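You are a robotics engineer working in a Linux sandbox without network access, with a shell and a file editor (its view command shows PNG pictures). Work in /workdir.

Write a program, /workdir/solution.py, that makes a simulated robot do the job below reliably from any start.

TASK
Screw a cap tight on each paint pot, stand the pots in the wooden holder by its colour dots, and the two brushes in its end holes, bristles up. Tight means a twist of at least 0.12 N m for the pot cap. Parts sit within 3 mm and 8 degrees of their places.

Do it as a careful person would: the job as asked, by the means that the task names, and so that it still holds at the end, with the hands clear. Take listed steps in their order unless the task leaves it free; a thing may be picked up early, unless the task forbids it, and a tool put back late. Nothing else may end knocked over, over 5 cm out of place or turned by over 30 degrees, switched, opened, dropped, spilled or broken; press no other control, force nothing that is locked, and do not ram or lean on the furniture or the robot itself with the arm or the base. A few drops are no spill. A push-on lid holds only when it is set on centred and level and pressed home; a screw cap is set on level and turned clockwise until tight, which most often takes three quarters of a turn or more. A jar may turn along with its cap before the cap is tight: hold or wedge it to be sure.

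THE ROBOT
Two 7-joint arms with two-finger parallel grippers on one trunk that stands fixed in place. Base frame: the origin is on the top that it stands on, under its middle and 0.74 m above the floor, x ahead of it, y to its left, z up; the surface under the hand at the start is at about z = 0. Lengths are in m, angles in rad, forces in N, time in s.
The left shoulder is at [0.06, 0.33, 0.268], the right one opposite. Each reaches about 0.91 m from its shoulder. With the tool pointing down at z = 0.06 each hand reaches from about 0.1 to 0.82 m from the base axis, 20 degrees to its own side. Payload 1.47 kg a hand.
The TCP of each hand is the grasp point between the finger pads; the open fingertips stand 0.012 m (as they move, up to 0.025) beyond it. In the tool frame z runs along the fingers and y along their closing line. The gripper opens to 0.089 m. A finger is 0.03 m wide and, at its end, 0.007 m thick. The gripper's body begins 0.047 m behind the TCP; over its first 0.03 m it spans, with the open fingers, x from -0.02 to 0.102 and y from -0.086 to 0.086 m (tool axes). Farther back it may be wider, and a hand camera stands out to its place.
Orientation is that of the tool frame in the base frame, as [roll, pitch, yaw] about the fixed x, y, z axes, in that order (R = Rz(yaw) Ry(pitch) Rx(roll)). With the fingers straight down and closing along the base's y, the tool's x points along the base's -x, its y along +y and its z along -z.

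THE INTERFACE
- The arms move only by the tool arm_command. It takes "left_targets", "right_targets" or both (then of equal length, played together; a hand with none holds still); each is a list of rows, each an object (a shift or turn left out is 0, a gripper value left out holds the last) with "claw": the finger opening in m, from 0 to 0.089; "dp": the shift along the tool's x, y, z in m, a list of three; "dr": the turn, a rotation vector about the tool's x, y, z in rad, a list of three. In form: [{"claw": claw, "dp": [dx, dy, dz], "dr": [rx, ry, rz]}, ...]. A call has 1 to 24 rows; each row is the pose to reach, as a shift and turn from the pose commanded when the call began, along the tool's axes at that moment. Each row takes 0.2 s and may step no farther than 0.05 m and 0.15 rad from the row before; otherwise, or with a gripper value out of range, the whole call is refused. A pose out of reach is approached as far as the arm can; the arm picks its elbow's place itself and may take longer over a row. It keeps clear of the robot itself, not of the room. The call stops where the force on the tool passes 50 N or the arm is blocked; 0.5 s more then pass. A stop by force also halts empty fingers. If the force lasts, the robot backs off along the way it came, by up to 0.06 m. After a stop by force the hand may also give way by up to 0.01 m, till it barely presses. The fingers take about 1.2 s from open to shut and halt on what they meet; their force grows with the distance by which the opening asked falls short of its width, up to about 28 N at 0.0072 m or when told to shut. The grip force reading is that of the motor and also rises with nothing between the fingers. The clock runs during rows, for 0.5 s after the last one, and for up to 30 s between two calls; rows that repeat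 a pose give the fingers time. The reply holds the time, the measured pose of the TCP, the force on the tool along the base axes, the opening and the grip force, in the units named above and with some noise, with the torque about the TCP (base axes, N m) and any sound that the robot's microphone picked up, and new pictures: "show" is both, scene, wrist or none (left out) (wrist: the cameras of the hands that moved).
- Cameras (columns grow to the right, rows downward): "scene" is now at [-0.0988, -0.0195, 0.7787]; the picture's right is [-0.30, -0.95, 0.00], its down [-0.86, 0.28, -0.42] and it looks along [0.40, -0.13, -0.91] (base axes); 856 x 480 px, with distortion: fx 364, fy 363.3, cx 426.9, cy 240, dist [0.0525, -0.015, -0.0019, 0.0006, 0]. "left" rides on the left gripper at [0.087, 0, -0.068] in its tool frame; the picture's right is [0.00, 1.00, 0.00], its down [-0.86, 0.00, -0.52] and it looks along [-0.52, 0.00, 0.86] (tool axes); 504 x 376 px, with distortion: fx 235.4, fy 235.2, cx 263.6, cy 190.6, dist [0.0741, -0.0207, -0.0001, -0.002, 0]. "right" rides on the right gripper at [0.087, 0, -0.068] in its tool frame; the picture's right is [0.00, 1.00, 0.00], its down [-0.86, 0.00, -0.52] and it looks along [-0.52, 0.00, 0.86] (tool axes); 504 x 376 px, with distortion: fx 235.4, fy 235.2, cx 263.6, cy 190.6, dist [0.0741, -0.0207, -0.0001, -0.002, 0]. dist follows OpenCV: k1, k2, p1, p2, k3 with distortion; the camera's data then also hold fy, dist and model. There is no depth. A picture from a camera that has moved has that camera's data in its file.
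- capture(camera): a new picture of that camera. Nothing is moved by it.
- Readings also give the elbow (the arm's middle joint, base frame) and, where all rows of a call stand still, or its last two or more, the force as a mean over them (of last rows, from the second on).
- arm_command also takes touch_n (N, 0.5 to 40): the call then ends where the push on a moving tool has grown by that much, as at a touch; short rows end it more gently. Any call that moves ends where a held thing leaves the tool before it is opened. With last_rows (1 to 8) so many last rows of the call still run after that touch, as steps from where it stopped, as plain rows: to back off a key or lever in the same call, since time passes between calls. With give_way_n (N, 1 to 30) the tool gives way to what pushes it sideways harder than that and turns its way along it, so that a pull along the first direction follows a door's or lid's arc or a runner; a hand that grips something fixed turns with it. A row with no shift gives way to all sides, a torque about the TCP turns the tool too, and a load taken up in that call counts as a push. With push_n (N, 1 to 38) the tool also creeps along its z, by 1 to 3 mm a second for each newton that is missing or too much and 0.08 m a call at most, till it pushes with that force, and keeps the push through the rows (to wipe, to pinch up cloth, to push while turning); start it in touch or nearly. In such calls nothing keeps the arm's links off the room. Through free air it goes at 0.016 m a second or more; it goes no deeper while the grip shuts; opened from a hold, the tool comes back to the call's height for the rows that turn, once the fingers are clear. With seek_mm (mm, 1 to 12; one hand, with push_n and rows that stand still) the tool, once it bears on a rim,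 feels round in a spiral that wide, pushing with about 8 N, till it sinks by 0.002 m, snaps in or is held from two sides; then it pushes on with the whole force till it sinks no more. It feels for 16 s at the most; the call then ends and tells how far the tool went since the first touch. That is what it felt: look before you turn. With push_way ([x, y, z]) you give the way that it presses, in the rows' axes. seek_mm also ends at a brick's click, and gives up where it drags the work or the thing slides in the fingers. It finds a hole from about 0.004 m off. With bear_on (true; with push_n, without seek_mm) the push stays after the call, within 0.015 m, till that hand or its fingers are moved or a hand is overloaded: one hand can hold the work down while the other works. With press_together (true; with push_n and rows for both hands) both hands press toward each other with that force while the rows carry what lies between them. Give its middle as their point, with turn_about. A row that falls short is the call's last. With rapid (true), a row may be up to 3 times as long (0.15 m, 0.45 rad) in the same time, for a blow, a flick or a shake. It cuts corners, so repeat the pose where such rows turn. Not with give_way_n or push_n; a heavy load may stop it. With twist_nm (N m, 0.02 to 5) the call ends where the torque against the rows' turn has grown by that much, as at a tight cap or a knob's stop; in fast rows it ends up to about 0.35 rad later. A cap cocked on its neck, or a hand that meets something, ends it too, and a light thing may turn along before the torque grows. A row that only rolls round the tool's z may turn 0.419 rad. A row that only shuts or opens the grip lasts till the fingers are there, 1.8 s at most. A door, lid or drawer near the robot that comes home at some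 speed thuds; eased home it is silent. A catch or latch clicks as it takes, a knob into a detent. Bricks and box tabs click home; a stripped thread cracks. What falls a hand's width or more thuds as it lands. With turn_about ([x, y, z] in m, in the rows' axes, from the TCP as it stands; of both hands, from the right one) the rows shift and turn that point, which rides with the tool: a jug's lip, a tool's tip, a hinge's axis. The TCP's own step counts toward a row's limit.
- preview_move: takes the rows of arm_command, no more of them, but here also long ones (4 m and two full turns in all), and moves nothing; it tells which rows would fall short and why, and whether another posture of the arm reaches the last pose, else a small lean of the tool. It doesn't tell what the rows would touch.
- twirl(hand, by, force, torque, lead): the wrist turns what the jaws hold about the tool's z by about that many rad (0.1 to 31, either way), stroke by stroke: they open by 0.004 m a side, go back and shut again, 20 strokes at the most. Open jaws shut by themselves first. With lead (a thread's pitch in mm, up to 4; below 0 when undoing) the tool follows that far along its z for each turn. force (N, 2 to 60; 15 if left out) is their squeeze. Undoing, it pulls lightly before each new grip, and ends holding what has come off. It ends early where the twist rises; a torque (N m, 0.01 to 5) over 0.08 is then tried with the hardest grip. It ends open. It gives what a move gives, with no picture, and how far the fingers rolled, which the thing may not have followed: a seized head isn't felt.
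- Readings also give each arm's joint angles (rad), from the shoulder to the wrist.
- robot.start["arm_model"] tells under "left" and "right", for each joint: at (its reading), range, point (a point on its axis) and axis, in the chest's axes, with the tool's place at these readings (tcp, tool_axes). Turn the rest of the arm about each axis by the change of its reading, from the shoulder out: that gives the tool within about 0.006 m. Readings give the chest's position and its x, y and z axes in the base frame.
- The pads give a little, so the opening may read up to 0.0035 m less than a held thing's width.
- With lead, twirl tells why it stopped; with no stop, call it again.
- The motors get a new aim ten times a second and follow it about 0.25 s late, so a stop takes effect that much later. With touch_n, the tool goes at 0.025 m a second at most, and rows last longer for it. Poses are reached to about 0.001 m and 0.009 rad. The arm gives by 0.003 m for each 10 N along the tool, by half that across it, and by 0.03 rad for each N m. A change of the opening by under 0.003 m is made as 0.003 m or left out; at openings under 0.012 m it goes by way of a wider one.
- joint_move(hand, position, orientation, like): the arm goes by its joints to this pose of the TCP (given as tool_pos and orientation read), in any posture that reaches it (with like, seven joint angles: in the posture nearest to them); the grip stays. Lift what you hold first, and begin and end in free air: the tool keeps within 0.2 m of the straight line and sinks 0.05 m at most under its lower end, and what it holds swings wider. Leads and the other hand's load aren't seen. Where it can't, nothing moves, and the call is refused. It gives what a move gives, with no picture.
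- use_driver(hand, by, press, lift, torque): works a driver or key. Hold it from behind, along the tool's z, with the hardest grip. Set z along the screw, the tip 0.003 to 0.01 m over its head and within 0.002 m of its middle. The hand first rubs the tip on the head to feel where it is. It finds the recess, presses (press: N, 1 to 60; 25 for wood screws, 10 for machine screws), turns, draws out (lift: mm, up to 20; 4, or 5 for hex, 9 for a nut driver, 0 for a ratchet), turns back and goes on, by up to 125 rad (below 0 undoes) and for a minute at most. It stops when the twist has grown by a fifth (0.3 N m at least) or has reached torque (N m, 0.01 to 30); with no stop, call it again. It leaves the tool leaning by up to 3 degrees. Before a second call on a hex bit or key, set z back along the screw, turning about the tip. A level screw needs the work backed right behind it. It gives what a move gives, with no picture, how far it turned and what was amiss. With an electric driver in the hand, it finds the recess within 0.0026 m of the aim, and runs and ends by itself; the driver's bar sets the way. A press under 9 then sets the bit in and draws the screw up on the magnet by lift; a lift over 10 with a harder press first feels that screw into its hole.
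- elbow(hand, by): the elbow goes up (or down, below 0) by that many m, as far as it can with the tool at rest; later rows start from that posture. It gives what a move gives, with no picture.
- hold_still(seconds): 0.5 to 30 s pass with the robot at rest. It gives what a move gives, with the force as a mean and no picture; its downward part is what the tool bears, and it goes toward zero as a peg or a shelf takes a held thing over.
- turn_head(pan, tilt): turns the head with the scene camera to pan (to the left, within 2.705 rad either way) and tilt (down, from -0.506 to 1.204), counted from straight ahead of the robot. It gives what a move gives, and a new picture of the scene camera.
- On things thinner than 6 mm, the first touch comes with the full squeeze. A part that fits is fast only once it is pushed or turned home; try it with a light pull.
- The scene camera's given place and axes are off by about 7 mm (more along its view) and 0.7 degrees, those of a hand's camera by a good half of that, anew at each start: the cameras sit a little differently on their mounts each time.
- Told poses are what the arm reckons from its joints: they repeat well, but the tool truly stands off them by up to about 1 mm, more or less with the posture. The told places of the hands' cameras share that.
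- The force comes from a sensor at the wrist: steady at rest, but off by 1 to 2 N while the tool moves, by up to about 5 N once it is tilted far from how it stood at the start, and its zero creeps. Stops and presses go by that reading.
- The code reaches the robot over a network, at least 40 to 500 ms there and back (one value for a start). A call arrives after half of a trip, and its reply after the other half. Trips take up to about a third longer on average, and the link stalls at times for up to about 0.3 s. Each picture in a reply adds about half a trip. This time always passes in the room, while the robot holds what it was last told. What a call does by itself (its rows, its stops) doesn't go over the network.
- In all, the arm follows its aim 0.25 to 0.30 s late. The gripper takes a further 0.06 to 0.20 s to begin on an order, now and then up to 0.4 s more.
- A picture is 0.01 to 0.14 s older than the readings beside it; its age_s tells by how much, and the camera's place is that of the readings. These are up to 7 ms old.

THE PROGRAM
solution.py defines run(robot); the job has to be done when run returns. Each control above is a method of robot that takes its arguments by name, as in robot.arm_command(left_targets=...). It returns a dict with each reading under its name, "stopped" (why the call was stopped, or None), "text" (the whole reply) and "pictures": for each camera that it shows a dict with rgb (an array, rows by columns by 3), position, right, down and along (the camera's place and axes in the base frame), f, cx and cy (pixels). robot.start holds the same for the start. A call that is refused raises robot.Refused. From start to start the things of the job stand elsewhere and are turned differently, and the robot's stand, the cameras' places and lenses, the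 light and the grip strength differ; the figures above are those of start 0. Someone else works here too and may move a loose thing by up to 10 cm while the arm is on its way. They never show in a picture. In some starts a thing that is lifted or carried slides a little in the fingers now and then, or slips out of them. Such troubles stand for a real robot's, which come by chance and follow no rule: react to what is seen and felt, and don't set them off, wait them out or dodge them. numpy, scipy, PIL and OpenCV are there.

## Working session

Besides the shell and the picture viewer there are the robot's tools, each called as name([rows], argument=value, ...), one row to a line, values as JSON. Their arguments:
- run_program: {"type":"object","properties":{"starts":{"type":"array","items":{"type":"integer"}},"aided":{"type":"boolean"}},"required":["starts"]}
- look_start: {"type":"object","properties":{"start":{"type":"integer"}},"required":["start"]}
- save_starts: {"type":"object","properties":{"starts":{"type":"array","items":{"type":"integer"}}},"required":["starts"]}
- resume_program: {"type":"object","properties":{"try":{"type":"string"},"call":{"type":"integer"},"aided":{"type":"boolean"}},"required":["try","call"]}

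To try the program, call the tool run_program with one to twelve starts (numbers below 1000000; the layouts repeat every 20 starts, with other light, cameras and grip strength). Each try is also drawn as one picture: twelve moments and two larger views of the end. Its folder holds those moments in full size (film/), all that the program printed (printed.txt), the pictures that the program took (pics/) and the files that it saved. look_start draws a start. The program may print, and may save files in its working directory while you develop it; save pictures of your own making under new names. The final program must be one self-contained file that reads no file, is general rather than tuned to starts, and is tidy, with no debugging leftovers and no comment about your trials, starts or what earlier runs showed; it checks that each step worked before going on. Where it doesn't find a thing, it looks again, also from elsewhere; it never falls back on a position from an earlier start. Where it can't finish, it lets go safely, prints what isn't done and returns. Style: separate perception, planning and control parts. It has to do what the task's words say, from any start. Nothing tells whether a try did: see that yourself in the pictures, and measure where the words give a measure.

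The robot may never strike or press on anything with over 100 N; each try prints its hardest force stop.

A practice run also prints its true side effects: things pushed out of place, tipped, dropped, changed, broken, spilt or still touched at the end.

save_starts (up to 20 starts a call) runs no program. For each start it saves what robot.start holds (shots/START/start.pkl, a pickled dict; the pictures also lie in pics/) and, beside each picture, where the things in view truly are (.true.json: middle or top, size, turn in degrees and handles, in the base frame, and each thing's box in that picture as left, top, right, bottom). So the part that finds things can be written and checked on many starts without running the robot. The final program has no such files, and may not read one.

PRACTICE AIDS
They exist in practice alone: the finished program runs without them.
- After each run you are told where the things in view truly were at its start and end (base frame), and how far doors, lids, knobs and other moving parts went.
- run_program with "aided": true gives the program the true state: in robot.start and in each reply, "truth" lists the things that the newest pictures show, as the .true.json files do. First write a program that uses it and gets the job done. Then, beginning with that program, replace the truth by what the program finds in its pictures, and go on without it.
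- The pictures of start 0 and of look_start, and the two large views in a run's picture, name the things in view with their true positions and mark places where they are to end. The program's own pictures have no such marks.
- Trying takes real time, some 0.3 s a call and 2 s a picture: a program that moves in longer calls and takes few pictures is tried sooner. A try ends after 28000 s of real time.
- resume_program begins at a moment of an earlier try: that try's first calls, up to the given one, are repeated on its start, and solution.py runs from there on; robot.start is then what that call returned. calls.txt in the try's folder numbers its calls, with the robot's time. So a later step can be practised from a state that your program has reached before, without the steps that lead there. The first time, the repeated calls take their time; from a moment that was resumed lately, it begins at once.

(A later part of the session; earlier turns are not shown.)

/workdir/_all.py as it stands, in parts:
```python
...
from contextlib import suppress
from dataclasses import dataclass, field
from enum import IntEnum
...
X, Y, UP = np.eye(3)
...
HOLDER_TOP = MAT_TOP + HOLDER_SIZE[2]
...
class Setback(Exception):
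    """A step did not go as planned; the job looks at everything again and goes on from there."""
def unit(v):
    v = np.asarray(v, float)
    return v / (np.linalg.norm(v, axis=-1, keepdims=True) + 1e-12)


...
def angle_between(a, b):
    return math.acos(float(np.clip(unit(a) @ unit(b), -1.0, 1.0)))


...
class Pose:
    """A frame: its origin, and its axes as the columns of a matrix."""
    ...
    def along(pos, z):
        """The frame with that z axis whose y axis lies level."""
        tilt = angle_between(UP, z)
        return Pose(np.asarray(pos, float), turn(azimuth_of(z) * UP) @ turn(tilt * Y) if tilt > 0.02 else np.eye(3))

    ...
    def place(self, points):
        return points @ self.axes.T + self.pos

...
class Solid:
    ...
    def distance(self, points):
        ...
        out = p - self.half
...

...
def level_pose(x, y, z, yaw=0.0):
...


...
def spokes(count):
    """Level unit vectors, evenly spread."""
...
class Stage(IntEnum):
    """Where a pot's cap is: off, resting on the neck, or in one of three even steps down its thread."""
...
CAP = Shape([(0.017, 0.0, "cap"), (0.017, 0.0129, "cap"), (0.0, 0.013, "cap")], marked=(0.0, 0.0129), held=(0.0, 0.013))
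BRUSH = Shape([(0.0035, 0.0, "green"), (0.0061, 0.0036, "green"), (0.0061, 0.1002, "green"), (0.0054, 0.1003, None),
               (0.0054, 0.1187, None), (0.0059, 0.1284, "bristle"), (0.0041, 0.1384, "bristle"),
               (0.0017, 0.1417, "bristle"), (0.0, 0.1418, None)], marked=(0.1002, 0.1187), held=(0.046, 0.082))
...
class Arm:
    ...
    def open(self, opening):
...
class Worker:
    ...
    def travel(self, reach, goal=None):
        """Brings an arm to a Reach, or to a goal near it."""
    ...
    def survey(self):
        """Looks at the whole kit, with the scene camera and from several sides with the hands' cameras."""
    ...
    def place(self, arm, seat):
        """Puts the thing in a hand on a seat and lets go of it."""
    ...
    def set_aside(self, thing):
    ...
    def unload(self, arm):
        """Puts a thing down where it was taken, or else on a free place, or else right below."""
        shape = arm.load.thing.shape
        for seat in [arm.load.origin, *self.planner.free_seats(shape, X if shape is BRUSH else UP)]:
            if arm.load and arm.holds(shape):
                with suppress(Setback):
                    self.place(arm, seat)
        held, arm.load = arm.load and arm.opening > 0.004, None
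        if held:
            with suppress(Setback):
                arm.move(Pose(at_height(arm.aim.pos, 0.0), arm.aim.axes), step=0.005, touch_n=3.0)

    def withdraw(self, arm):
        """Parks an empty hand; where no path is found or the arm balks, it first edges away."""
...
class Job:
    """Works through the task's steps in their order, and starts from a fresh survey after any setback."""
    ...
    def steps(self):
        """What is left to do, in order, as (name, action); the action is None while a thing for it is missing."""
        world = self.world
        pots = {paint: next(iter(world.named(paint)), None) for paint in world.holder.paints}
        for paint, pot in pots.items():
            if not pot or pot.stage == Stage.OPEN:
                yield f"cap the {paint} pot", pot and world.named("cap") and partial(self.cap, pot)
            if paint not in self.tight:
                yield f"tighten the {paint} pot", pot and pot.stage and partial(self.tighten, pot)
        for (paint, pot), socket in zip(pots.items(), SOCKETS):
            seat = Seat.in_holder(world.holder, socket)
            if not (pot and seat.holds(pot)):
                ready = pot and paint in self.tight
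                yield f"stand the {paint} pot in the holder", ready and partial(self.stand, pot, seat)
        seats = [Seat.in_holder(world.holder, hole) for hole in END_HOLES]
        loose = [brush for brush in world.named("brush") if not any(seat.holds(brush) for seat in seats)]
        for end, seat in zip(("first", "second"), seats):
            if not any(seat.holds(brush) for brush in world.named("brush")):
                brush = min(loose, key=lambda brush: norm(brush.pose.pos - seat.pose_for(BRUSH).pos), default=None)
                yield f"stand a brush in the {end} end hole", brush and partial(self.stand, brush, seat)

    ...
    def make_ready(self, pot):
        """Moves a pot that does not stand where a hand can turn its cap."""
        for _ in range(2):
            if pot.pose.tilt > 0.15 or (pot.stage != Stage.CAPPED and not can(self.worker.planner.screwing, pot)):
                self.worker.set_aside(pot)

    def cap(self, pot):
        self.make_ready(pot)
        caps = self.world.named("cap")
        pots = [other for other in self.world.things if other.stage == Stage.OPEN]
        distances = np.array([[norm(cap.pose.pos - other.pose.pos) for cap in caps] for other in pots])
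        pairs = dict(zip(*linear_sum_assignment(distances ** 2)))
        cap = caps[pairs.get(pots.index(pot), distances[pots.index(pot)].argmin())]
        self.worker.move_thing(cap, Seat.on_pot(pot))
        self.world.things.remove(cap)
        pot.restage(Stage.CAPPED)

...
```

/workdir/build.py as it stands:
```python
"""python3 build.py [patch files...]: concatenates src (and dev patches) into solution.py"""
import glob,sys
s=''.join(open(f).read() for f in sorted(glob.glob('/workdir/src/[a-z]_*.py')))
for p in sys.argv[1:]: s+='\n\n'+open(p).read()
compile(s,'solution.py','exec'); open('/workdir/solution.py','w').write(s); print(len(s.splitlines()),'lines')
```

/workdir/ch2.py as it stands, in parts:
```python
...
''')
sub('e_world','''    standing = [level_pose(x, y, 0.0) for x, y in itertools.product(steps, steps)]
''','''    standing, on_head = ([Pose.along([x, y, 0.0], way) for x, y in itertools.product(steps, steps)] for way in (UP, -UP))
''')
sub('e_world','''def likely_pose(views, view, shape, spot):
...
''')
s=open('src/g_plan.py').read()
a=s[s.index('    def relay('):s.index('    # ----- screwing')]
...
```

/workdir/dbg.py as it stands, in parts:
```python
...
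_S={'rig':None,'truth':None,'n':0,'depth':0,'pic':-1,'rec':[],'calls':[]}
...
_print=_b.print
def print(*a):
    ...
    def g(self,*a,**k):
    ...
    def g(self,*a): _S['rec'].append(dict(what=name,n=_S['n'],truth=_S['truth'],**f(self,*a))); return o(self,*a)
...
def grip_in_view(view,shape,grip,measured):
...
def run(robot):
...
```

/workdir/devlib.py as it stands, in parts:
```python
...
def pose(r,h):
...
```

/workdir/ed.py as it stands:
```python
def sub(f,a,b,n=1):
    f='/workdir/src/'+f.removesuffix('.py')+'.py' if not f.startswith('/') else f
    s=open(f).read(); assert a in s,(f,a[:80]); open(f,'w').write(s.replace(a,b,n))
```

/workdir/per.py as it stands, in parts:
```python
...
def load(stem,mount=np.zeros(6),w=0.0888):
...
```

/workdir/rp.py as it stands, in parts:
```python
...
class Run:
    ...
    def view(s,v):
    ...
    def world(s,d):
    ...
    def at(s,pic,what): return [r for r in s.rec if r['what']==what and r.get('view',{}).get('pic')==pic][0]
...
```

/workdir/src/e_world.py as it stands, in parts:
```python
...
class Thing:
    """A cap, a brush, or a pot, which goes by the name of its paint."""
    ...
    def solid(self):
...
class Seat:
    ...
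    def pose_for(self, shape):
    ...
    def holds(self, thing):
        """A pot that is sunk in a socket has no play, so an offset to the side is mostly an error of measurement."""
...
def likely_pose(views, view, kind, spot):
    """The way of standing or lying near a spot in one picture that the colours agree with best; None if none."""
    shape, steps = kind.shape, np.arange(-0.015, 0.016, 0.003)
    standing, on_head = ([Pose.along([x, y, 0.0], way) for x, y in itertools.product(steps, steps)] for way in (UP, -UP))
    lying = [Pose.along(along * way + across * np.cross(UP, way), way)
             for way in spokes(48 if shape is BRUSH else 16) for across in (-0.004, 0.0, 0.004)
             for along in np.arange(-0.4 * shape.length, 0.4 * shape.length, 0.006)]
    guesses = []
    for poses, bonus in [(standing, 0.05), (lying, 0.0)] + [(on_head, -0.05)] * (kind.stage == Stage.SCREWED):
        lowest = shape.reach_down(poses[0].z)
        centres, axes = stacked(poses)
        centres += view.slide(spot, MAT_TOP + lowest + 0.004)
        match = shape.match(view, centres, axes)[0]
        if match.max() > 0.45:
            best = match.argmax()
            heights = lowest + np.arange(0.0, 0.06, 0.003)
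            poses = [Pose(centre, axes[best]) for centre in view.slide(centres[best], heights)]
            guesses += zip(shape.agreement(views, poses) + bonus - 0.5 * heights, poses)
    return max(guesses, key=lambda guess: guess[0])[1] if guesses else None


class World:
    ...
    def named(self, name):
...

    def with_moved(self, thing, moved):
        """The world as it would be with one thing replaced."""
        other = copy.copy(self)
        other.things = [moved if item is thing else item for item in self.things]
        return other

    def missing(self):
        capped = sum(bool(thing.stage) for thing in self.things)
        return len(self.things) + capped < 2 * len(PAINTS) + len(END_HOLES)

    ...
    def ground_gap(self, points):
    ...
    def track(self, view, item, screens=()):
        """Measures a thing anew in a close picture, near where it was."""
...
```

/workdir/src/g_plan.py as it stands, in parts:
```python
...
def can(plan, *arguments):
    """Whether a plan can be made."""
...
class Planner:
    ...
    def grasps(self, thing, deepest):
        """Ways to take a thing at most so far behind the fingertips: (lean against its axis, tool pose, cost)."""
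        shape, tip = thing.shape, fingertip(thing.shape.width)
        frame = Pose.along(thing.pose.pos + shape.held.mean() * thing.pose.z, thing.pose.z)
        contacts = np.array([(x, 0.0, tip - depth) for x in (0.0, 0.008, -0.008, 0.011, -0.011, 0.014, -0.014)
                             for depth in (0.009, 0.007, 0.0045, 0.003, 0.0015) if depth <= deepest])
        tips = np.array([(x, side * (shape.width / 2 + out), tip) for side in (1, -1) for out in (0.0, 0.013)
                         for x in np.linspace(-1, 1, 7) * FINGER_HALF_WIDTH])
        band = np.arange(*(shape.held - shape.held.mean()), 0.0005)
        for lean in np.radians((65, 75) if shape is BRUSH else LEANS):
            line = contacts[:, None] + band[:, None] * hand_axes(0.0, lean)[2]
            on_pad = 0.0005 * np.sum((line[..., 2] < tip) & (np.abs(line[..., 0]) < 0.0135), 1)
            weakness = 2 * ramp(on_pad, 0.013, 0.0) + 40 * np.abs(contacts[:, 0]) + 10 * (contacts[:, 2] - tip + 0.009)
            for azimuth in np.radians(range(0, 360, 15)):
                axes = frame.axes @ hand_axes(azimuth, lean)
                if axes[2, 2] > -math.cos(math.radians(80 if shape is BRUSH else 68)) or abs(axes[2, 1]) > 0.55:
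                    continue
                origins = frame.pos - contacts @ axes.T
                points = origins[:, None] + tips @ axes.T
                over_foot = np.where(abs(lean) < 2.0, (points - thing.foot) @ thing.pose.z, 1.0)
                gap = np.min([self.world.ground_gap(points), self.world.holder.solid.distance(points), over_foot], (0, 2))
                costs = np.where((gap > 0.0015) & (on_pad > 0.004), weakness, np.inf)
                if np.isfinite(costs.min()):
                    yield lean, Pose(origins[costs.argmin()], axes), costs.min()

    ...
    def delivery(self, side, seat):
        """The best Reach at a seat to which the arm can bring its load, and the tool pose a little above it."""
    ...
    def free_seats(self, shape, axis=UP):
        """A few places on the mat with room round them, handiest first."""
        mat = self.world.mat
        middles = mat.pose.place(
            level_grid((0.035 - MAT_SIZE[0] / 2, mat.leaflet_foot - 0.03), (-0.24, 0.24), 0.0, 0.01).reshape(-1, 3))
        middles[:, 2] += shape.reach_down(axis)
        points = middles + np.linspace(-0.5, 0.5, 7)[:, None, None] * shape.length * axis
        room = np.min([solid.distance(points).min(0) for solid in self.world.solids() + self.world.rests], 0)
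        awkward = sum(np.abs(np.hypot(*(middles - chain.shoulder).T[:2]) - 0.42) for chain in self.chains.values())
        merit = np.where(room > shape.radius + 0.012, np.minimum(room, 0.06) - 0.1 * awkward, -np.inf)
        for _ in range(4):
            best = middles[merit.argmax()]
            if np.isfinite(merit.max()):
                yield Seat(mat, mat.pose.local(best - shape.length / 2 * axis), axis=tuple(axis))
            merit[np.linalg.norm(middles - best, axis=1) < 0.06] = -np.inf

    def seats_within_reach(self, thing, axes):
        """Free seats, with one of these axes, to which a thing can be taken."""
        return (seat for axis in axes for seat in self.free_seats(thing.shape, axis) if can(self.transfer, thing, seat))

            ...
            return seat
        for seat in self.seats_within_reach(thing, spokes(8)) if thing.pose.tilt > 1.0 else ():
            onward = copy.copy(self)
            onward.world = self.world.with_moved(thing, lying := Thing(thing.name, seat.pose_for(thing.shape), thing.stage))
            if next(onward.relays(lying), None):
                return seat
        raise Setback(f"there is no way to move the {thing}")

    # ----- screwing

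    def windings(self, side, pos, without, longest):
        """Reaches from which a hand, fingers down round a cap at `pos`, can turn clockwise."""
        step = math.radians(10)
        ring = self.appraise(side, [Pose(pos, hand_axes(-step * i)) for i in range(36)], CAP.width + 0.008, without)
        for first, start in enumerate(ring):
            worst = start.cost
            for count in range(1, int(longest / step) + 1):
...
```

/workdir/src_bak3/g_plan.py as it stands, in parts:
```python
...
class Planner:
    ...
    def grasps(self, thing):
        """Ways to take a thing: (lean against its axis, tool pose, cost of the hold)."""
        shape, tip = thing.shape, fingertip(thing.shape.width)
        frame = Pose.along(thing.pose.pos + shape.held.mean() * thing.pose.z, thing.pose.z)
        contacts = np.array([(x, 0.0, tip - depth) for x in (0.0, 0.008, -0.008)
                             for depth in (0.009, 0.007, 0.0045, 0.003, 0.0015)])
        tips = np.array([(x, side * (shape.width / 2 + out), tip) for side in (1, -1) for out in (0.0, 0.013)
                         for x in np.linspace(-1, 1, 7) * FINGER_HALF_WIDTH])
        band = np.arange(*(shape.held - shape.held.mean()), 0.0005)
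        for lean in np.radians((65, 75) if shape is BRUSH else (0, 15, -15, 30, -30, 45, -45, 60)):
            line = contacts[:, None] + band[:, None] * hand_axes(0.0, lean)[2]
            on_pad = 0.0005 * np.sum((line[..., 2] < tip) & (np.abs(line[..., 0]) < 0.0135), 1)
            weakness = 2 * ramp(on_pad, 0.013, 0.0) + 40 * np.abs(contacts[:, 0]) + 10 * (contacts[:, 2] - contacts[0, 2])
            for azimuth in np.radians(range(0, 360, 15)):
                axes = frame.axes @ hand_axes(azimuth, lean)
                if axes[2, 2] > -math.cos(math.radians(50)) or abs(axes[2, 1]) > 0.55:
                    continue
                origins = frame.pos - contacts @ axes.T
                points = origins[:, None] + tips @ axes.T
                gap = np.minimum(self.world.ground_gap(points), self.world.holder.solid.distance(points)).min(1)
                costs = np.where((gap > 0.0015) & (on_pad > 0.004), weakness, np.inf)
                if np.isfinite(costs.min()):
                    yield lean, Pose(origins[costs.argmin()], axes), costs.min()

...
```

```bash
cd /workdir && cat > ch3.py <<'EOF'
from ed import sub
sub('e_world','''    def with_moved(self, thing, moved):
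        """The world as it would be with one thing replaced."""
        other = copy.copy(self)
        other.things = [moved if item is thing else item for item in self.things]
        return other

''','')
s=open('src/g_plan.py').read()
a=s[s.index('    def seats_within_reach('):s.index('    # ----- screwing')]
sub('g_plan',a,'''    def seats_in_reach(self, thing, axes):
        """Free seats, with one of these axes, to which a thing can be taken."""
        return (seat for axis in axes for seat in self.free_seats(thing.shape, axis) if can(self.transfer, thing, seat))

    def handy_seats(self, thing):
        """Free seats at which a thing ends as it is best taken: a brush lying, a pot upright, a cap flat."""
        if thing.shape is BRUSH:
            return self.seats_in_reach(thing, (X, Y, -Y))
        if thing.shape is CAP and thing.pose.tilt > 1.0:        # let go of aslant, a cap falls flat by itself
            return self.seats_in_reach(thing, [UP, *unit(UP + 0.55 * spokes(6))])
        return self.seats_in_reach(thing, [UP])

    def relay(self, thing):
        """A free seat to take a thing to. One that has fallen over may need several moves to be righted."""
        def ready(seat):
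            return any(self.handy_seats(Thing(thing.name, seat.pose_for(thing.shape), thing.stage)))

        on_side = filter(ready, self.seats_in_reach(thing, spokes(8)))
        if thing.pose.tilt > 2.4:
            seats = itertools.chain(on_side, self.seats_in_reach(thing, [-UP]))
        else:
            seats = itertools.chain(self.handy_seats(thing), on_side if thing.pose.tilt > 1.0 else ())
        for seat in seats:
            return seat
        raise Setback(f"there is no way to move the {thing}")

''')
sub('i_work','''        shape = arm.load.thing.shape
        for seat in [arm.load.origin, *self.planner.free_seats(shape, X if shape is BRUSH else UP)]:
            if arm.load and arm.holds(shape):
                with suppress(Setback):
                    self.place(arm, seat)
''','''        shape = arm.load.thing.shape
        seats = [arm.load.origin, *self.planner.free_seats(shape, X if shape is BRUSH else UP)]
        for seat in seats:
            if arm.load and arm.holds(shape):
                with suppress(Setback):
                    self.place(arm, seat)
        for seat in seats if arm.load and arm.holds(shape) else ():
            with suppress(Setback):
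                self.travel(*self.planner.delivery(arm.side, replace(seat, foot=seat.foot + 0.03 * UP)))
                break
''')
sub('i_work','''"""Puts a thing down where it was taken, or else on a free place, or else right below."""''','''"""Puts a thing down where it was taken, or else on a free place; at worst it is lowered until it touches."""''')
sub('a_base','from dataclasses import dataclass, field','from dataclasses import dataclass, field, replace')
sub('j_job','''        for paint, pot in pots.items():
            if not pot or pot.stage == Stage.OPEN:
                yield f"cap the {paint} pot", pot and world.named("cap") and partial(self.cap, pot)
''','''        for cap in world.named("cap"):
            if cap not in world.handy_caps():
                yield "lay a fallen or cocked cap flat", partial(self.lay_flat, cap)
        for paint, pot in pots.items():
            if not pot or pot.stage == Stage.OPEN:
                yield f"cap the {paint} pot", pot and world.handy_caps() and partial(self.cap, pot)
''')
sub('j_job','''        for _ in range(2):
            if pot.pose.tilt''','''        for _ in range(4):
            if pot.pose.tilt''')
sub('j_job','''    def cap(self, pot):
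        self.make_ready(pot)
        caps = self.world.named("cap")
''','''    def lay_flat(self, cap):
        self.worker.set_aside(cap)
        self.worker.survey()

    def cap(self, pot):
        self.make_ready(pot)
        caps = self.world.handy_caps()
''')
sub('e_world','''    def missing(self):
''','''    def handy_caps(self):
        """The loose caps that lie with their open end down, and not on a pot."""
        return [cap for cap in self.named("cap") if cap.pose.tilt < 1.0 and cap.pose.pos[2] < HOLDER_TOP + CAP.length]

    def missing(self):
''')
sub('e_world','''    standing, on_head = ([Pose.along([x, y, 0.0], way) for x, y in itertools.product(steps, steps)] for way in (UP, -UP))
''','''    standing = [level_pose(x, y, 0.0) for x, y in itertools.product(steps, steps)]
    on_head = [Pose.along(pose.pos, -UP) for pose in standing]
''')
sub('g_plan','''                over_foot = np.where(abs(lean) < 2.0, (points - thing.foot) @ thing.pose.z, 1.0)
                gap = np.min([self.world.ground_gap(points), self.world.holder.solid.distance(points), over_foot], (0, 2))
''','''                gap = np.minimum(self.world.ground_gap(points), self.world.holder.solid.distance(points)).min(1)
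                if abs(lean) < 2.0:        # it is to be stood on its foot with this grip
                    gap = np.minimum(gap, ((points - thing.foot) @ thing.pose.z).min(1))
''')
EOF
python3 ch3.py && python3 build.py && python3 lint.py && (N=12 python3 t_rp.py grip 0 022_start27 022_start31 022_start43 022_start55 025_start101 025_start116 025_start118 028_start215; N=12 python3 t_rp.py track 0 022_start27 022_start31 022_start43 022_start55 025_start101 025_start116 025_start118 028_start215) 2>&1 | cut -c1-200
```

```text
2178 lines
undefined []
unused []
attrs? []
long []
022_start27 56 cap None FAIL/CHANGED t0 [-0.48 -0.29 -0.9 ] true tilt 0 capz 0
022_start27 57 cap None FAIL/CHANGED t0 [-0.48  1.01  0.2 ] true tilt 2 capz 0
022_start27 102 orange None FAIL/CHANGED t0 [ 0.29 -0.43 -0.06] true tilt 0 capz 18
022_start27 106 red None FAIL/CHANGED t2 [ 0.11 -0.51 -0.14] true tilt 0 capz 18
022_start31 11 cap None  t0 [-0.77 -2.18  0.85] true tilt 3 capz 0
022_start31 12 cap None  t0 [-0.26 -1.94  1.06] true tilt 4 capz 0
022_start31 77 blue None FAIL/CHANGED t1 [-0.52 -0.16  2.08] true tilt 0 capz 19
022_start31 115 brown None FAIL/CHANGED t1 [ 0.48  0.1  -0.55] true tilt 0 capz 18
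022_start43 30 cap None  t21 [-1.99  1.26 -0.6 ] true tilt 21 capz 0
022_start43 53 cap None FAIL/CHANGED t0 [-0.48  0.32  0.48] true tilt 0 capz 0
022_start43 78 cap None  t0 [ 0.91 -2.04  1.06] true tilt 3 capz 0
022_start43 114 brush None FAIL/CHANGED t90 [-2.21  0.65  0.  ] true tilt 90 capz 0
cap 169 rms [0.82 0.97 0.67]
brush 46 rms [1.21 1.39 0.69]
pot 270 rms [0.66 0.75 0.71]
bad 53 of 485 time 0.18
changed Counter({'pot': 20, 'cap': 6, 'brush': 3})
022_start43 113 brush None  t90 [-2.55  0.18 -0.3 ] true tilt 90 capz 0
022_start55 40 cap None FAIL/CHANGED t0 [42.32 67.79 -0.5 ] true tilt 0 capz 0
022_start55 132 brush None  t90 [-2.21 -0.65 -0.3 ] true tilt 90 capz 0
025_start116 124 brush None  t3 [-1.52  2.62 -0.55] true tilt 3 capz 0
025_start116 125 brush None  t4 [-0.33 -5.24 -1.68] true tilt 3 capz 0
025_start116 126 brush None  t2 [-1.39  3.55 -2.08] true tilt 3 capz 0
025_start116 127 brush None  t3 [-0.1  -5.08 -2.8 ] true tilt 3 capz 0
025_start116 137 brush None  t2 [-1.62  3.64 -1.58] true tilt 3 capz 0
028_start215 34 red 1 FAIL/CHANGED t0 [-0.98 -0.53 -0.05] true tilt 0 capz 21
028_start215 44 red 4 FAIL/CHANGED t0 [ 0.48  0.25 -0.05] true tilt 0 capz 21
028_start215 54 red 4 FAIL/CHANGED t0 [ 0.63  0.36 -0.05] true tilt 0 capz 21
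028_start215 64 red 1 FAIL/CHANGED t0 [ 0.01  0.53 -0.05] true tilt 0 capz 21
cap 63 rms [5.38 8.57 0.55]
brush 19 rms [1.33 2.2  1.  ]
pot 301 rms [0.62 0.76 0.22]
bad 15 of 383 time 0.14
[((1, 21), 13), ((1, 22), 46), ((2, 19), 4), ((2, 20), 10), ((2, 21), 35), ((3, 18), 2), ((3, 19), 37), ((3, 20), 3), ((4, 18), 47), ((4, 21), 4)]
```

```bash
cd /workdir && python3 - <<'EOF'
from rp import *
R=Run('028_start215')
for p in (31,32,109):
    r=R.at(p,'grip'); v=R.view(r['view']); g0=Pose(*r['grip']); g=grip_in_view(v,CAP,g0,r['measured']); print(p,g0.pos*1e3,g.pos*1e3,np.degrees(angle_between(g.z,g0.z)))
r=R.at(108,'track'); w=R.world(r['world']); t=w.things[r['item']]; print(t.pose.pos*1e3,np.degrees(t.pose.tilt)); w.track(R.view(r['view']),t); print(t.pose.pos*1e3,np.degrees(t.pose.tilt))
EOF
cat > p_resume.py <<'EOF'
def _run(robot):
    st=dict(robot.start)
    if 'arm_model' not in st: _print('no arm model',list(st)); st['arm_model']=_pk.load(open('/workdir/shots/0/start.pkl','rb'))['arm_model']
    st['pictures']={s:robot.capture(camera=s)['pictures'][s] for s in ('left','right')}; _S['pic']+=2
    robot.start=st
    j=Job(robot); j.tight={'yellow','orange'}; j.PATIENCE=4
    nxt=j.next_step
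    j.next_step=lambda: None if 'red' in j.tight and not any(c not in j.world.handy_caps() for c in j.world.named('cap')) else nxt()
    j.run()
EOF
python3 build.py dbg.py p_resume.py; sed -n '196,203p' runs/028_start215/calls.txt
```

```text
31 [-7.35  0.   21.12] [-6.68  0.38 21.8 ] 0.01547854961635463
32 [-4.35  0.19 20.75] [-4.35  0.19 20.75] 0.00011458711090397195
109 [-11.56   0.    20.54] [-8.28  0.29 19.27] 0.0050574776412282045
[ 188.47 -104.37   13.01] 22.796820417072116
[ 188.9  -105.26   11.45] 30.947207807091946
2286 lines
196 336.0 s arm_command
197 337.2 s arm_command
198 337.3 s capture
199 340.3 s arm_command
200 341.2 s arm_command
201 344.2 s joint_move
202 344.3 s capture
203 347.4 s joint_move
```

resume_program(try="027_start215", call=193, aided=true)

```text
start 215: the program ran to its end; ended at 835 s after 255 calls; force stops 0; side effects: none; picture: runs/029_start215/film.png
truly, at the start (base frame, m): paint pot middle [0.459, -0.059, 0.031], turned -90.0 degrees; paint pot middle [0.47, 0.147, 0.031], turned -141.0 degrees; paint pot middle [0.488, -0.197, 0.031], turned -164.0 degrees; paint pot middle [0.459, 0.009, 0.031], turned -80.0 degrees; paint pot middle [0.486, -0.133, 0.031], turned 122.0 degrees; paint pot middle [0.459, 0.078, 0.031], turned -74.0 degrees; chubby brush middle [0.358, 0.21, 0.025], turned -90.0 degrees; chubby brush middle [0.358, -0.26, 0.025], turned -90.0 degrees; pot cap middle [0.227, 0.179, 0.016], turned 131.0 degrees; pot cap middle [0.193, 0.097, 0.014], turned 89.0 degrees; pot cap middle [0.286, 0.046, 0.016], turned -51.0 degrees; pot cap middle [0.231, -0.044, 0.016], turned -177.0 degrees; pot cap middle [0.188, -0.105, 0.013], turned -59.0 degrees; pot cap middle [0.219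, -0.234, 0.016], turned 76.0 degrees; paints leaflet middle [0.621, -0.025, 0.142], turned -90.0 degrees; paint holder middle [0.357, -0.025, 0.021], turned -90.0 degrees
truly, at the end (base frame, m): paint pot middle [0.451, -0.067, 0.031], turned -58.0 degrees; paint pot middle [0.466, 0.149, 0.031], turned -66.0 degrees; paint pot middle [0.484, -0.18, 0.031], turned -125.0 degrees; paint pot middle [0.459, 0.009, 0.031], turned -80.0 degrees; paint pot middle [0.486, -0.132, 0.031], turned 122.0 degrees; paint pot middle [0.459, 0.078, 0.031], turned -74.0 degrees; chubby brush middle [0.358, 0.21, 0.025], turned -90.0 degrees; chubby brush middle [0.358, -0.26, 0.025], turned -90.0 degrees; pot cap middle [0.466, 0.149, 0.049], turned -34.0 degrees; pot cap middle [0.193, 0.097, 0.014], turned 89.0 degrees; pot cap middle [0.286, 0.046, 0.016], turned -51.0 degrees; pot cap middle [0.451, -0.067, 0.049], turned 5.0 degrees; pot cap middle [0.484, -0.18, 0.049], turned -167.0 degrees; pot cap middle [0.26, 0.136, 0.016], turned 132.0 degrees; blue tape gun middle [0.313, 0.677, 0.029], turned 5.0 degrees
364 lay a fallen or cocked cap flat
449 lay a fallen or cocked cap flat
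486 setback while trying to lay a fallen or cocked cap flat: there is no way to set down the cap
523 lay a fallen or cocked cap flat
835 not done: cap the pink pot; tighten the pink pot; cap the blue pot; tighten the blue pot; cap the brown pot; tighten the brown pot; stand the yellow pot in the holder; st
```

```bash
cd /workdir && grep -v 'pot[0-4] \[.*err.*tilt 0\( capz 1[78]\)\?$' runs/029_start215/log.txt | grep -v '^ *brush' | cut -c1-190 | head -120
```

```text
   0.0 #0  survey 
   0.0 #0    travel l [340. 390. 250.] az0 tilt0 c0.00 o88 q[-0.2 -0.7  0.   2.6 -0.   1.2 -0.2]
 332.9 #1    travel r [ 340. -390.  250.] az0 tilt0 c0.00 o88 q[-0.2 -0.7  0.   2.6 -0.   1.2 -0.2]
 334.2 #3    travel l [355.9 103.9 210. ] az52 tilt0 c0.00 o88 q[ 0.7 -0.3  0.   2.4 -0.   1.   1.6]
 338.2 #5    travel l [315.9 -26.1 150. ] az-17 tilt0 c0.00 o88 q[ 0.9 -0.   0.   2.3 -0.   0.9  0.6]
 341.0 #8    travel l [355.9  93.9 210. ] az-92 tilt0 c0.00 o88 q[ 0.7 -0.3  0.   2.4 -0.   1.  -0.9]
 344.6 #11    travel l [375.9 -36.1 150. ] az-166 tilt0 c0.02 o88 q[ 0.9  0.1  0.   2.1 -0.   0.9 -2. ]
 347.6 #14    travel l [340. 390. 250.] az0 tilt0 c0.00 o88 q[-0.2 -0.7  0.   2.6 -0.   1.2 -0.2]
 351.5 #16    travel r [ 355.9 -156.1  210. ] az-52 tilt0 c0.00 o88 q[ 0.5 -0.4  0.   2.5  0.   1.1  1.4]
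 354.3 #18    travel r [315.9 -26.1 150. ] az17 tilt0 c0.00 o88 q[ 0.9 -0.1  0.   2.4  0.   0.8  0.6]
 357.1 #21    travel r [ 355.9 -146.1  210. ] az92 tilt0 c0.00 o88 q[ 0.6 -0.4  0.   2.5  0.   1.1 -1. ]
 360.7 #24    travel r [375.9 -16.1 150. ] az166 tilt0 c0.00 o88 q[ 0.8  0.   0.   2.3  0.   0.9 -2.1]
 363.9 #27    _calibrate: mounts [-2.1  3.3 -0.6 -3.8 -3.2  2.2] [-1.   6.   5.8 -2.7 -0.5  1.9] [  3.5  -3.8 -10.    1.6   3.8   9. ] mat [462.5 -23.9   9. ] 0.063
 363.9 #27    take_stock: holder [357.  -24.3  33. ] 0.2
         cap [ 188.4 -104.8   12.8] t23 err [ 0.4  0.2 -0.2] tilt 22
         cap [285.3  46.8  15.5] t0 err [-0.7  0.8 -0.5] tilt 0
         cap [192.6  98.4  14.5] t31 err [-0.4  1.4  0.5] tilt 31
         cap [ 507.9 -231.3   15.5] t180 err [ 0.9 -0.3 -0.5] tilt 180
 363.9 #27  >>> lay a fallen or cocked cap flat
 363.9 #27  set_aside 
 363.9 #27    travel l [340.  436.1 250. ] az0 tilt0 c0.00 o88 q[-0.4 -0.6  0.   2.5 -0.   1.2 -0.4]
 393.6 #28    travel r [ 499.2 -241.    35.7] az48 tilt60 c4.71 o43 q[-0.1  0.3  0.   2.6  2.1  0.9 -2.9]
 399.3 #33    track: p11 cap [ 508.5 -230.3   15.5] t180 err [ 1.5  0.7 -0.5] tilt 180
 406.1 #36    clasp: right 0.0340 tool [ 499.1 -239.2   35.6]
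 407.4 #38    SLID [ 0.8 -0.3 -3.1] 0 deg
 407.4 #38    check_load: p12 grip [-10.1  -0.3  18.2] z [-49.6  -0.   28.8] cap [ 479.6 -259.7   57.5] t180 err [0.6 0.3 1.5] tilt 180
 407.4 #38    travel r [235.9 -40.9  38.6] az-157 tilt30 c0.74 o46 q[ 1.  -0.1  0.   2.8 -1.7  0.3 -0.9]
 416.6 #41    check_load: p13 grip [-10.1  -0.3  18.2] z [-49.6  -0.   28.8] cap [253.9 -33.2  48.9] t90 err [-0.1 -0.2  0.9] tilt 90
 419.0 #42    lower: True off [0.4 0.3 1.2]
 421.5 #44  survey 
 421.5 #44    travel r [ 340.  -483.9  250. ] az0 tilt0 c0.00 o88 q[-0.5 -0.5  0.   2.5  0.   1.2 -0.5]
 425.6 #47    travel l [357.  105.7 210. ] az52 tilt0 c0.00 o88 q[ 0.6 -0.3  0.   2.4 -0.   1.   1.5]
 428.7 #49    travel l [317.  -24.3 210. ] az-17 tilt0 c0.00 o88 q[ 0.9 -0.1  0.   2.2 -0.   1.   0.6]
 430.7 #51    travel l [357.   95.7 210. ] az-92 tilt0 c0.00 o88 q[ 0.7 -0.3  0.   2.4 -0.   1.  -0.9]
 433.5 #53    travel l [377.  -34.3 210. ] az-166 tilt0 c0.00 o88 q[ 0.9  0.1  0.   2.  -0.   1.1 -2. ]
 435.7 #55    travel l [340.  436.1 250. ] az0 tilt0 c0.00 o88 q[-0.4 -0.6  0.   2.5 -0.   1.2 -0.4]
 438.6 #56    travel r [ 357.  -154.3  210. ] az-52 tilt0 c0.00 o88 q[ 0.5 -0.4  0.   2.5  0.   1.1  1.4]
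 441.6 #58    travel r [317.  -24.3 210. ] az17 tilt0 c0.00 o88 q[ 0.9 -0.2  0.   2.3  0.   1.   0.6]
 443.6 #60    travel r [ 357.  -144.3  210. ] az92 tilt0 c0.00 o88 q[ 0.6 -0.4  0.   2.5  0.   1.1 -1. ]
 446.4 #62    travel r [377.  -14.3 210. ] az166 tilt0 c0.00 o88 q[ 0.8 -0.1  0.   2.2  0.   1.  -2.1]
 448.6 #64    take_stock: holder [356.9 -24.3  33. ] 0.3
         cap [285.3  46.9  15.5] t0 err [-0.7  0.9 -0.5] tilt 0
         cap [ 188.5 -104.7   12.8] t22 err [ 0.5  0.3 -0.2] tilt 22
         cap [192.9  98.2  14.7] t31 err [-0.1  1.2  0.7] tilt 31
         cap [255.6 -35.9  26.5] t90 err [-0.4  0.1  0.5] tilt 90
 448.6 #64  >>> lay a fallen or cocked cap flat
 448.6 #64  set_aside 
 448.6 #64    travel r [265.9 -31.5  41.8] az23 tilt0 c4.20 o52 q[1.  0.  0.  2.6 0.  0.5 0.6]
 479.0 #68    track: p23 cap [256.7 -36.5  26.5] t90 err [ 0.7 -0.5  0.5] tilt 90
 484.6 #71    clasp: right 0.0340 tool [267.4 -31.9  42.2]
 485.8 #73    check_load: p24 grip [-12.4  -0.2  14.9] z [57.3 -0.3  0.2] cap [255.9 -36.9  66.3] t90 err [-0.1  0.1  0.3] tilt 89
 485.8 #73  >>> setback while trying to lay a fallen or cocked cap flat: there is no way to set down the cap
 485.8 #73  recover 
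 485.8 #73    withdraw 
 485.8 #73    unload 
 485.8 #74      check_load: p25 grip [-12.4  -0.2  14.9] z [57.3 -0.3  0.2] cap [255.9 -36.9  66. ] t90 err [-0.1  0.1 -0. ] tilt 89
 491.2 #75      lower: True off [ 1.2 -0.2  0.6]
 493.7 #77    withdraw 
 496.3 #78      travel r [ 340.  -483.9  250. ] az0 tilt0 c0.00 o88 q[-0.5 -0.5  0.   2.5  0.   1.2 -0.5]
 499.5 #80  survey 
 499.5 #81    travel l [356.9 105.7 210. ] az52 tilt0 c0.00 o88 q[ 0.6 -0.3  0.   2.4 -0.   1.   1.5]
 502.6 #83    travel l [316.9 -24.3 210. ] az-17 tilt0 c0.00 o88 q[ 0.9 -0.1  0.   2.2 -0.   1.   0.6]
 504.6 #85    travel l [356.9  95.7 210. ] az-92 tilt0 c0.00 o88 q[ 0.7 -0.3  0.   2.4 -0.   1.  -0.9]
 507.4 #87    travel l [376.9 -34.3 210. ] az-166 tilt0 c0.00 o88 q[ 0.9  0.1  0.   2.  -0.   1.1 -2. ]
 509.6 #89    travel l [340.  436.1 250. ] az0 tilt0 c0.00 o88 q[-0.4 -0.6  0.   2.5 -0.   1.2 -0.4]
 512.7 #90    travel r [ 356.9 -154.3  210. ] az-52 tilt0 c0.00 o88 q[ 0.5 -0.4  0.   2.5  0.   1.1  1.4]
 515.7 #92    travel r [316.9 -24.3 210. ] az17 tilt0 c0.00 o88 q[ 0.9 -0.2  0.   2.3  0.   1.   0.6]
 517.8 #94    travel r [ 356.9 -144.3  210. ] az92 tilt0 c0.00 o88 q[ 0.6 -0.4  0.   2.5  0.   1.1 -1. ]
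 520.8 #96    travel r [376.9 -14.3 210. ] az166 tilt0 c0.00 o88 q[ 0.8 -0.1  0.   2.2  0.   1.  -2.1]
 523.0 #98    take_stock: holder [357.  -24.2  33. ] 0.2
         cap [285.3  46.9  15.5] t0 err [-0.7  0.9 -0.5] tilt 0
         cap [193.1  98.1  14.9] t31 err [0.1 1.1 0.9] tilt 31
         cap [ 188.5 -104.5   12.9] t22 err [ 0.5  0.5 -0.1] tilt 22
         cap [250.9 -20.9  26.6] t91 err [-0.1  1.1  0.6] tilt 90
 523.0 #98  >>> lay a fallen or cocked cap flat
 523.0 #98  set_aside 
 523.0 #98    travel r [ 340.  -483.9  250. ] az0 tilt0 c0.00 o88 q[-0.5 -0.5  0.   2.5  0.   1.2 -0.5]
 549.5 #99    travel l [267.2 -13.7  42.8] az24 tilt21 c2.64 o52 q[0.9 0.2 0.  2.4 0.5 0.7 0.9]
 554.2 #103    track: p35 cap [250.5 -21.8  26.6] t91 err [-0.5  0.2  0.6] tilt 90
 560.3 #106    clasp: left 0.0345 tool [266.6 -13.9  43.1]
 561.5 #108    check_load: p36 grip [-11.5  -0.5  21.2] z [ 53.9   0.1 -19.5] cap [263.7 -15.2  67. ] t91 err [-0.3 -0.2  1. ] tilt 89
 561.5 #108    travel l [263.4 126.7  47.2] az44 tilt46 c0.98 o46 q[ 1.2  0.2  0.   2.4 -0.6  1.2  2.5]
 567.3 #112    check_load: p37 grip [-11.3  -0.9  21.4] z [ 53.9  -0.  -19.5] cap [261.8 136.9  47. ] t29 err [-1.2 -0.1  1. ] tilt 27
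 569.7 #113    lower: True off [-0.  -0.   0.5]
 572.2 #115  survey 
 572.2 #115    travel l [340.  436.1 250. ] az0 tilt0 c0.00 o88 q[-0.4 -0.6  0.   2.5 -0.   1.2 -0.4]
 577.6 #118    travel l [357.  105.8 210. ] az52 tilt0 c0.00 o88 q[ 0.6 -0.3  0.   2.4 -0.   1.   1.5]
 580.8 #120    travel l [317.  -24.2 210. ] az-17 tilt0 c0.00 o88 q[ 0.9 -0.1  0.   2.2 -0.   1.   0.6]
 582.8 #122    travel l [357.   95.8 210. ] az-92 tilt0 c0.00 o88 q[ 0.7 -0.3  0.   2.4 -0.   1.  -0.9]
 585.5 #124    travel l [377.  -34.2 210. ] az-166 tilt0 c0.00 o88 q[ 0.9  0.1  0.   2.  -0.   1.1 -2. ]
 587.9 #126    travel l [340.  436.1 250. ] az0 tilt0 c0.00 o88 q[-0.4 -0.6  0.   2.5 -0.   1.2 -0.4]
 590.8 #127    travel r [ 357.  -154.2  210. ] az-52 tilt0 c0.00 o88 q[ 0.5 -0.4  0.   2.5  0.   1.1  1.4]
 593.8 #129    travel r [317.  -24.2 210. ] az17 tilt0 c0.00 o88 q[ 0.9 -0.2  0.   2.3  0.   1.   0.6]
 595.8 #131    travel r [ 357.  -144.2  210. ] az92 tilt0 c0.00 o88 q[ 0.6 -0.4  0.   2.5  0.   1.1 -1. ]
 598.6 #133    travel r [377.  -14.2 210. ] az166 tilt0 c0.00 o88 q[ 0.8 -0.1  0.   2.2  0.   1.  -2.1]
 600.8 #135    take_stock: holder [357.  -24.3  33. ] 0.2
         cap [259.9 137.3  15.5] t0 err [-0.1  1.3 -0.5] tilt 0
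         cap [193.   98.1  14.8] t31 err [-0.   1.1  0.8] tilt 31
         cap [ 188.6 -104.6   12.8] t22 err [ 0.6  0.4 -0.2] tilt 22
         cap [285.5  46.8  15.5] t0 err [-0.5  0.8 -0.5] tilt 0
 600.8 #135  >>> cap the red pot
 600.8 #135  set_aside 
 600.8 #135    travel r [ 340.  -483.9  250. ] az0 tilt0 c0.00 o88 q[-0.5 -0.5  0.   2.5  0.   1.2 -0.5]
 628.5 #136    travel l [ 178.  -104.6   33.1] az-180 tilt7 c1.43 o52 q[ 1.3  0.3  0.   2.3 -0.3  0.5 -1.6]
 635.1 #140    track: p47 cap [ 186.8 -105.2   12.8] t22 err [-1.2 -0.2 -0.2] tilt 22
 641.9 #143    clasp: left 0.0340 tool [ 176.4 -104.9   33.1]
 643.2 #145    SLID [-2.5 -0.6  0.8] 0 deg
 643.2 #145    check_load: p48 grip [-10.3  -0.6  22.2] z [ 14.9   0.1 -55.3] cap [ 182.5 -105.1   52.6] t22 err [-0.5 -0.1 -0.4] tilt 22
 643.2 #145    travel l [260.  -37.7  41.6] az-120 tilt15 c0.31 o46 q[ 1.   0.2  0.   2.5  0.6  0.4 -1.6]
 646.3 #147    check_load: p49 grip [-10.3  -0.6  22.2] z [ 14.9   0.1 -55.3] cap [260.7 -34.6  39.2] t0 err [-1.3  0.4 -0.8] tilt 0
 648.8 #148    lower: True off [-0.4 -0.6 -0.7]
 651.3 #150  travel l [340.  436.1 250. ] az0 tilt0 c0.00 o88 q[-0.4 -0.6  0.   2.5 -0.   1.2 -0.4]
 656.4 #152  travel r [262.5 -34.4  35.4] az90 tilt0 c0.46 o52 q[ 1.   0.   0.   2.7  0.   0.4 -0.6]
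 661.3 #156  track: p50 cap [261.8 -34.7  15.5] t0 err [ 0.8  0.3 -0.5] tilt 0
 667.1 #159  clasp: right 0.0345 tool [261.6 -34.7  34.9]
 668.4 #161  check_load: p51 grip [-0.4 -0.2 19. ] z [  0.   -0.1 -57.3] cap [262.5 -34.5  55.4] t0 err [ 0.5  0.5 -0.6] tilt 0
 668.4 #161  travel r [ 481.9 -187.1   71.9] az60 tilt0 c0.03 o46 q[ 0.3  0.2  0.   2.3  0.   0.6 -0.7]
 671.0 #163  check_load: p52 grip [-0.4 -0.4 19.1] z [  0.   -0.2 -57.3] cap [ 482.9 -188.5   80.9] t0 err [-0.1  0.5 -0.1] tilt 0
 672.8 #165  check_load: p53 grip [-0.4 -0.4 19.1] z [  0.   -0.2 -57.3] cap [ 482.3 -187.3   62.7] t0 err [ 0.3 -0.3 -0.3] tilt 0
 674.8 #166  lower: True off [0.3 0.5 0.2]
```

```bash
cd /workdir && ls && wc -l src/*.py && ls tries 2>/dev/null | tail -5; cat build.py; cat p_resume.py | head -50
```

```text
__pycache__
_all.py
body.pkl
build.py
ch1.py
ch2.py
ch3.py
dbg.py
dev2.py
devlib.py
dump.py
dump.txt
e1.py
e2.py
e3.py
e4.py
e5.py
e6.py
ed.py
geo.py
kin.py
lint.py
m.png
mont.py
mounts.pkl
o1.txt
o2.txt
p_drift.py
p_flip.py
p_prev.py
p_resume.py
p_ret.py
p_stop.py
p_survey.py
per.py
pics
rp.py
rq.py
runs
shots
solution.py
src
src_bak1
src_bak2
src_bak3
src_bak4
src_bak5
src_bak6
start0
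t_1.py
t_a.py
t_all.py
t_b.py
t_body.py
t_body2.py
t_br.py
t_brush.py
t_cal.py
t_col.py
t_dbg.py
t_dbg2.py
t_dim.py
t_dim2.py
t_fix.py
t_flip.py
t_flip2.py
t_h.py
t_hol.py
t_hold.py
t_ik.py
t_ins.py
t_ins2.py
t_keep.py
t_keep2.py
t_keep3.py
t_keep4.py
t_keep5.py
t_plan.py
t_post.py
t_prof.py
t_pt.py
t_q1.py
t_q2.py
t_q3.py
t_rp.py
t_sph.py
t_st.py
t_stats.py
t_sv.py
t_sw.py
t_x.py
tidy1.py
truth20.pkl
view
   200 src/a_base.py
   243 src/b_view.py
   144 src/c_shape.py
   148 src/d_holder.py
   383 src/e_world.py
   125 src/f_chain.py
   312 src/g_plan.py
   154 src/h_arm.py
   366 src/i_work.py
   103 src/j_job.py
  2178 total
"""python3 build.py [patch files...]: concatenates src (and dev patches) into solution.py"""
import glob,sys
s=''.join(open(f).read() for f in sorted(glob.glob('/workdir/src/[a-z]_*.py')))
for p in sys.argv[1:]: s+='\n\n'+open(p).read()
compile(s,'solution.py','exec'); open('/workdir/solution.py','w').write(s); print(len(s.splitlines()),'lines')
def _run(robot):
    st=dict(robot.start)
    if 'arm_model' not in st: _print('no arm model',list(st)); st['arm_model']=_pk.load(open('/workdir/shots/0/start.pkl','rb'))['arm_model']
    st['pictures']={s:robot.capture(camera=s)['pictures'][s] for s in ('left','right')}; _S['pic']+=2
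    robot.start=st
    j=Job(robot); j.tight={'yellow','orange'}; j.PATIENCE=4
    nxt=j.next_step
    j.next_step=lambda: None if 'red' in j.tight and not any(c not in j.world.handy_caps() for c in j.world.named('cap')) else nxt()
    j.run()
```

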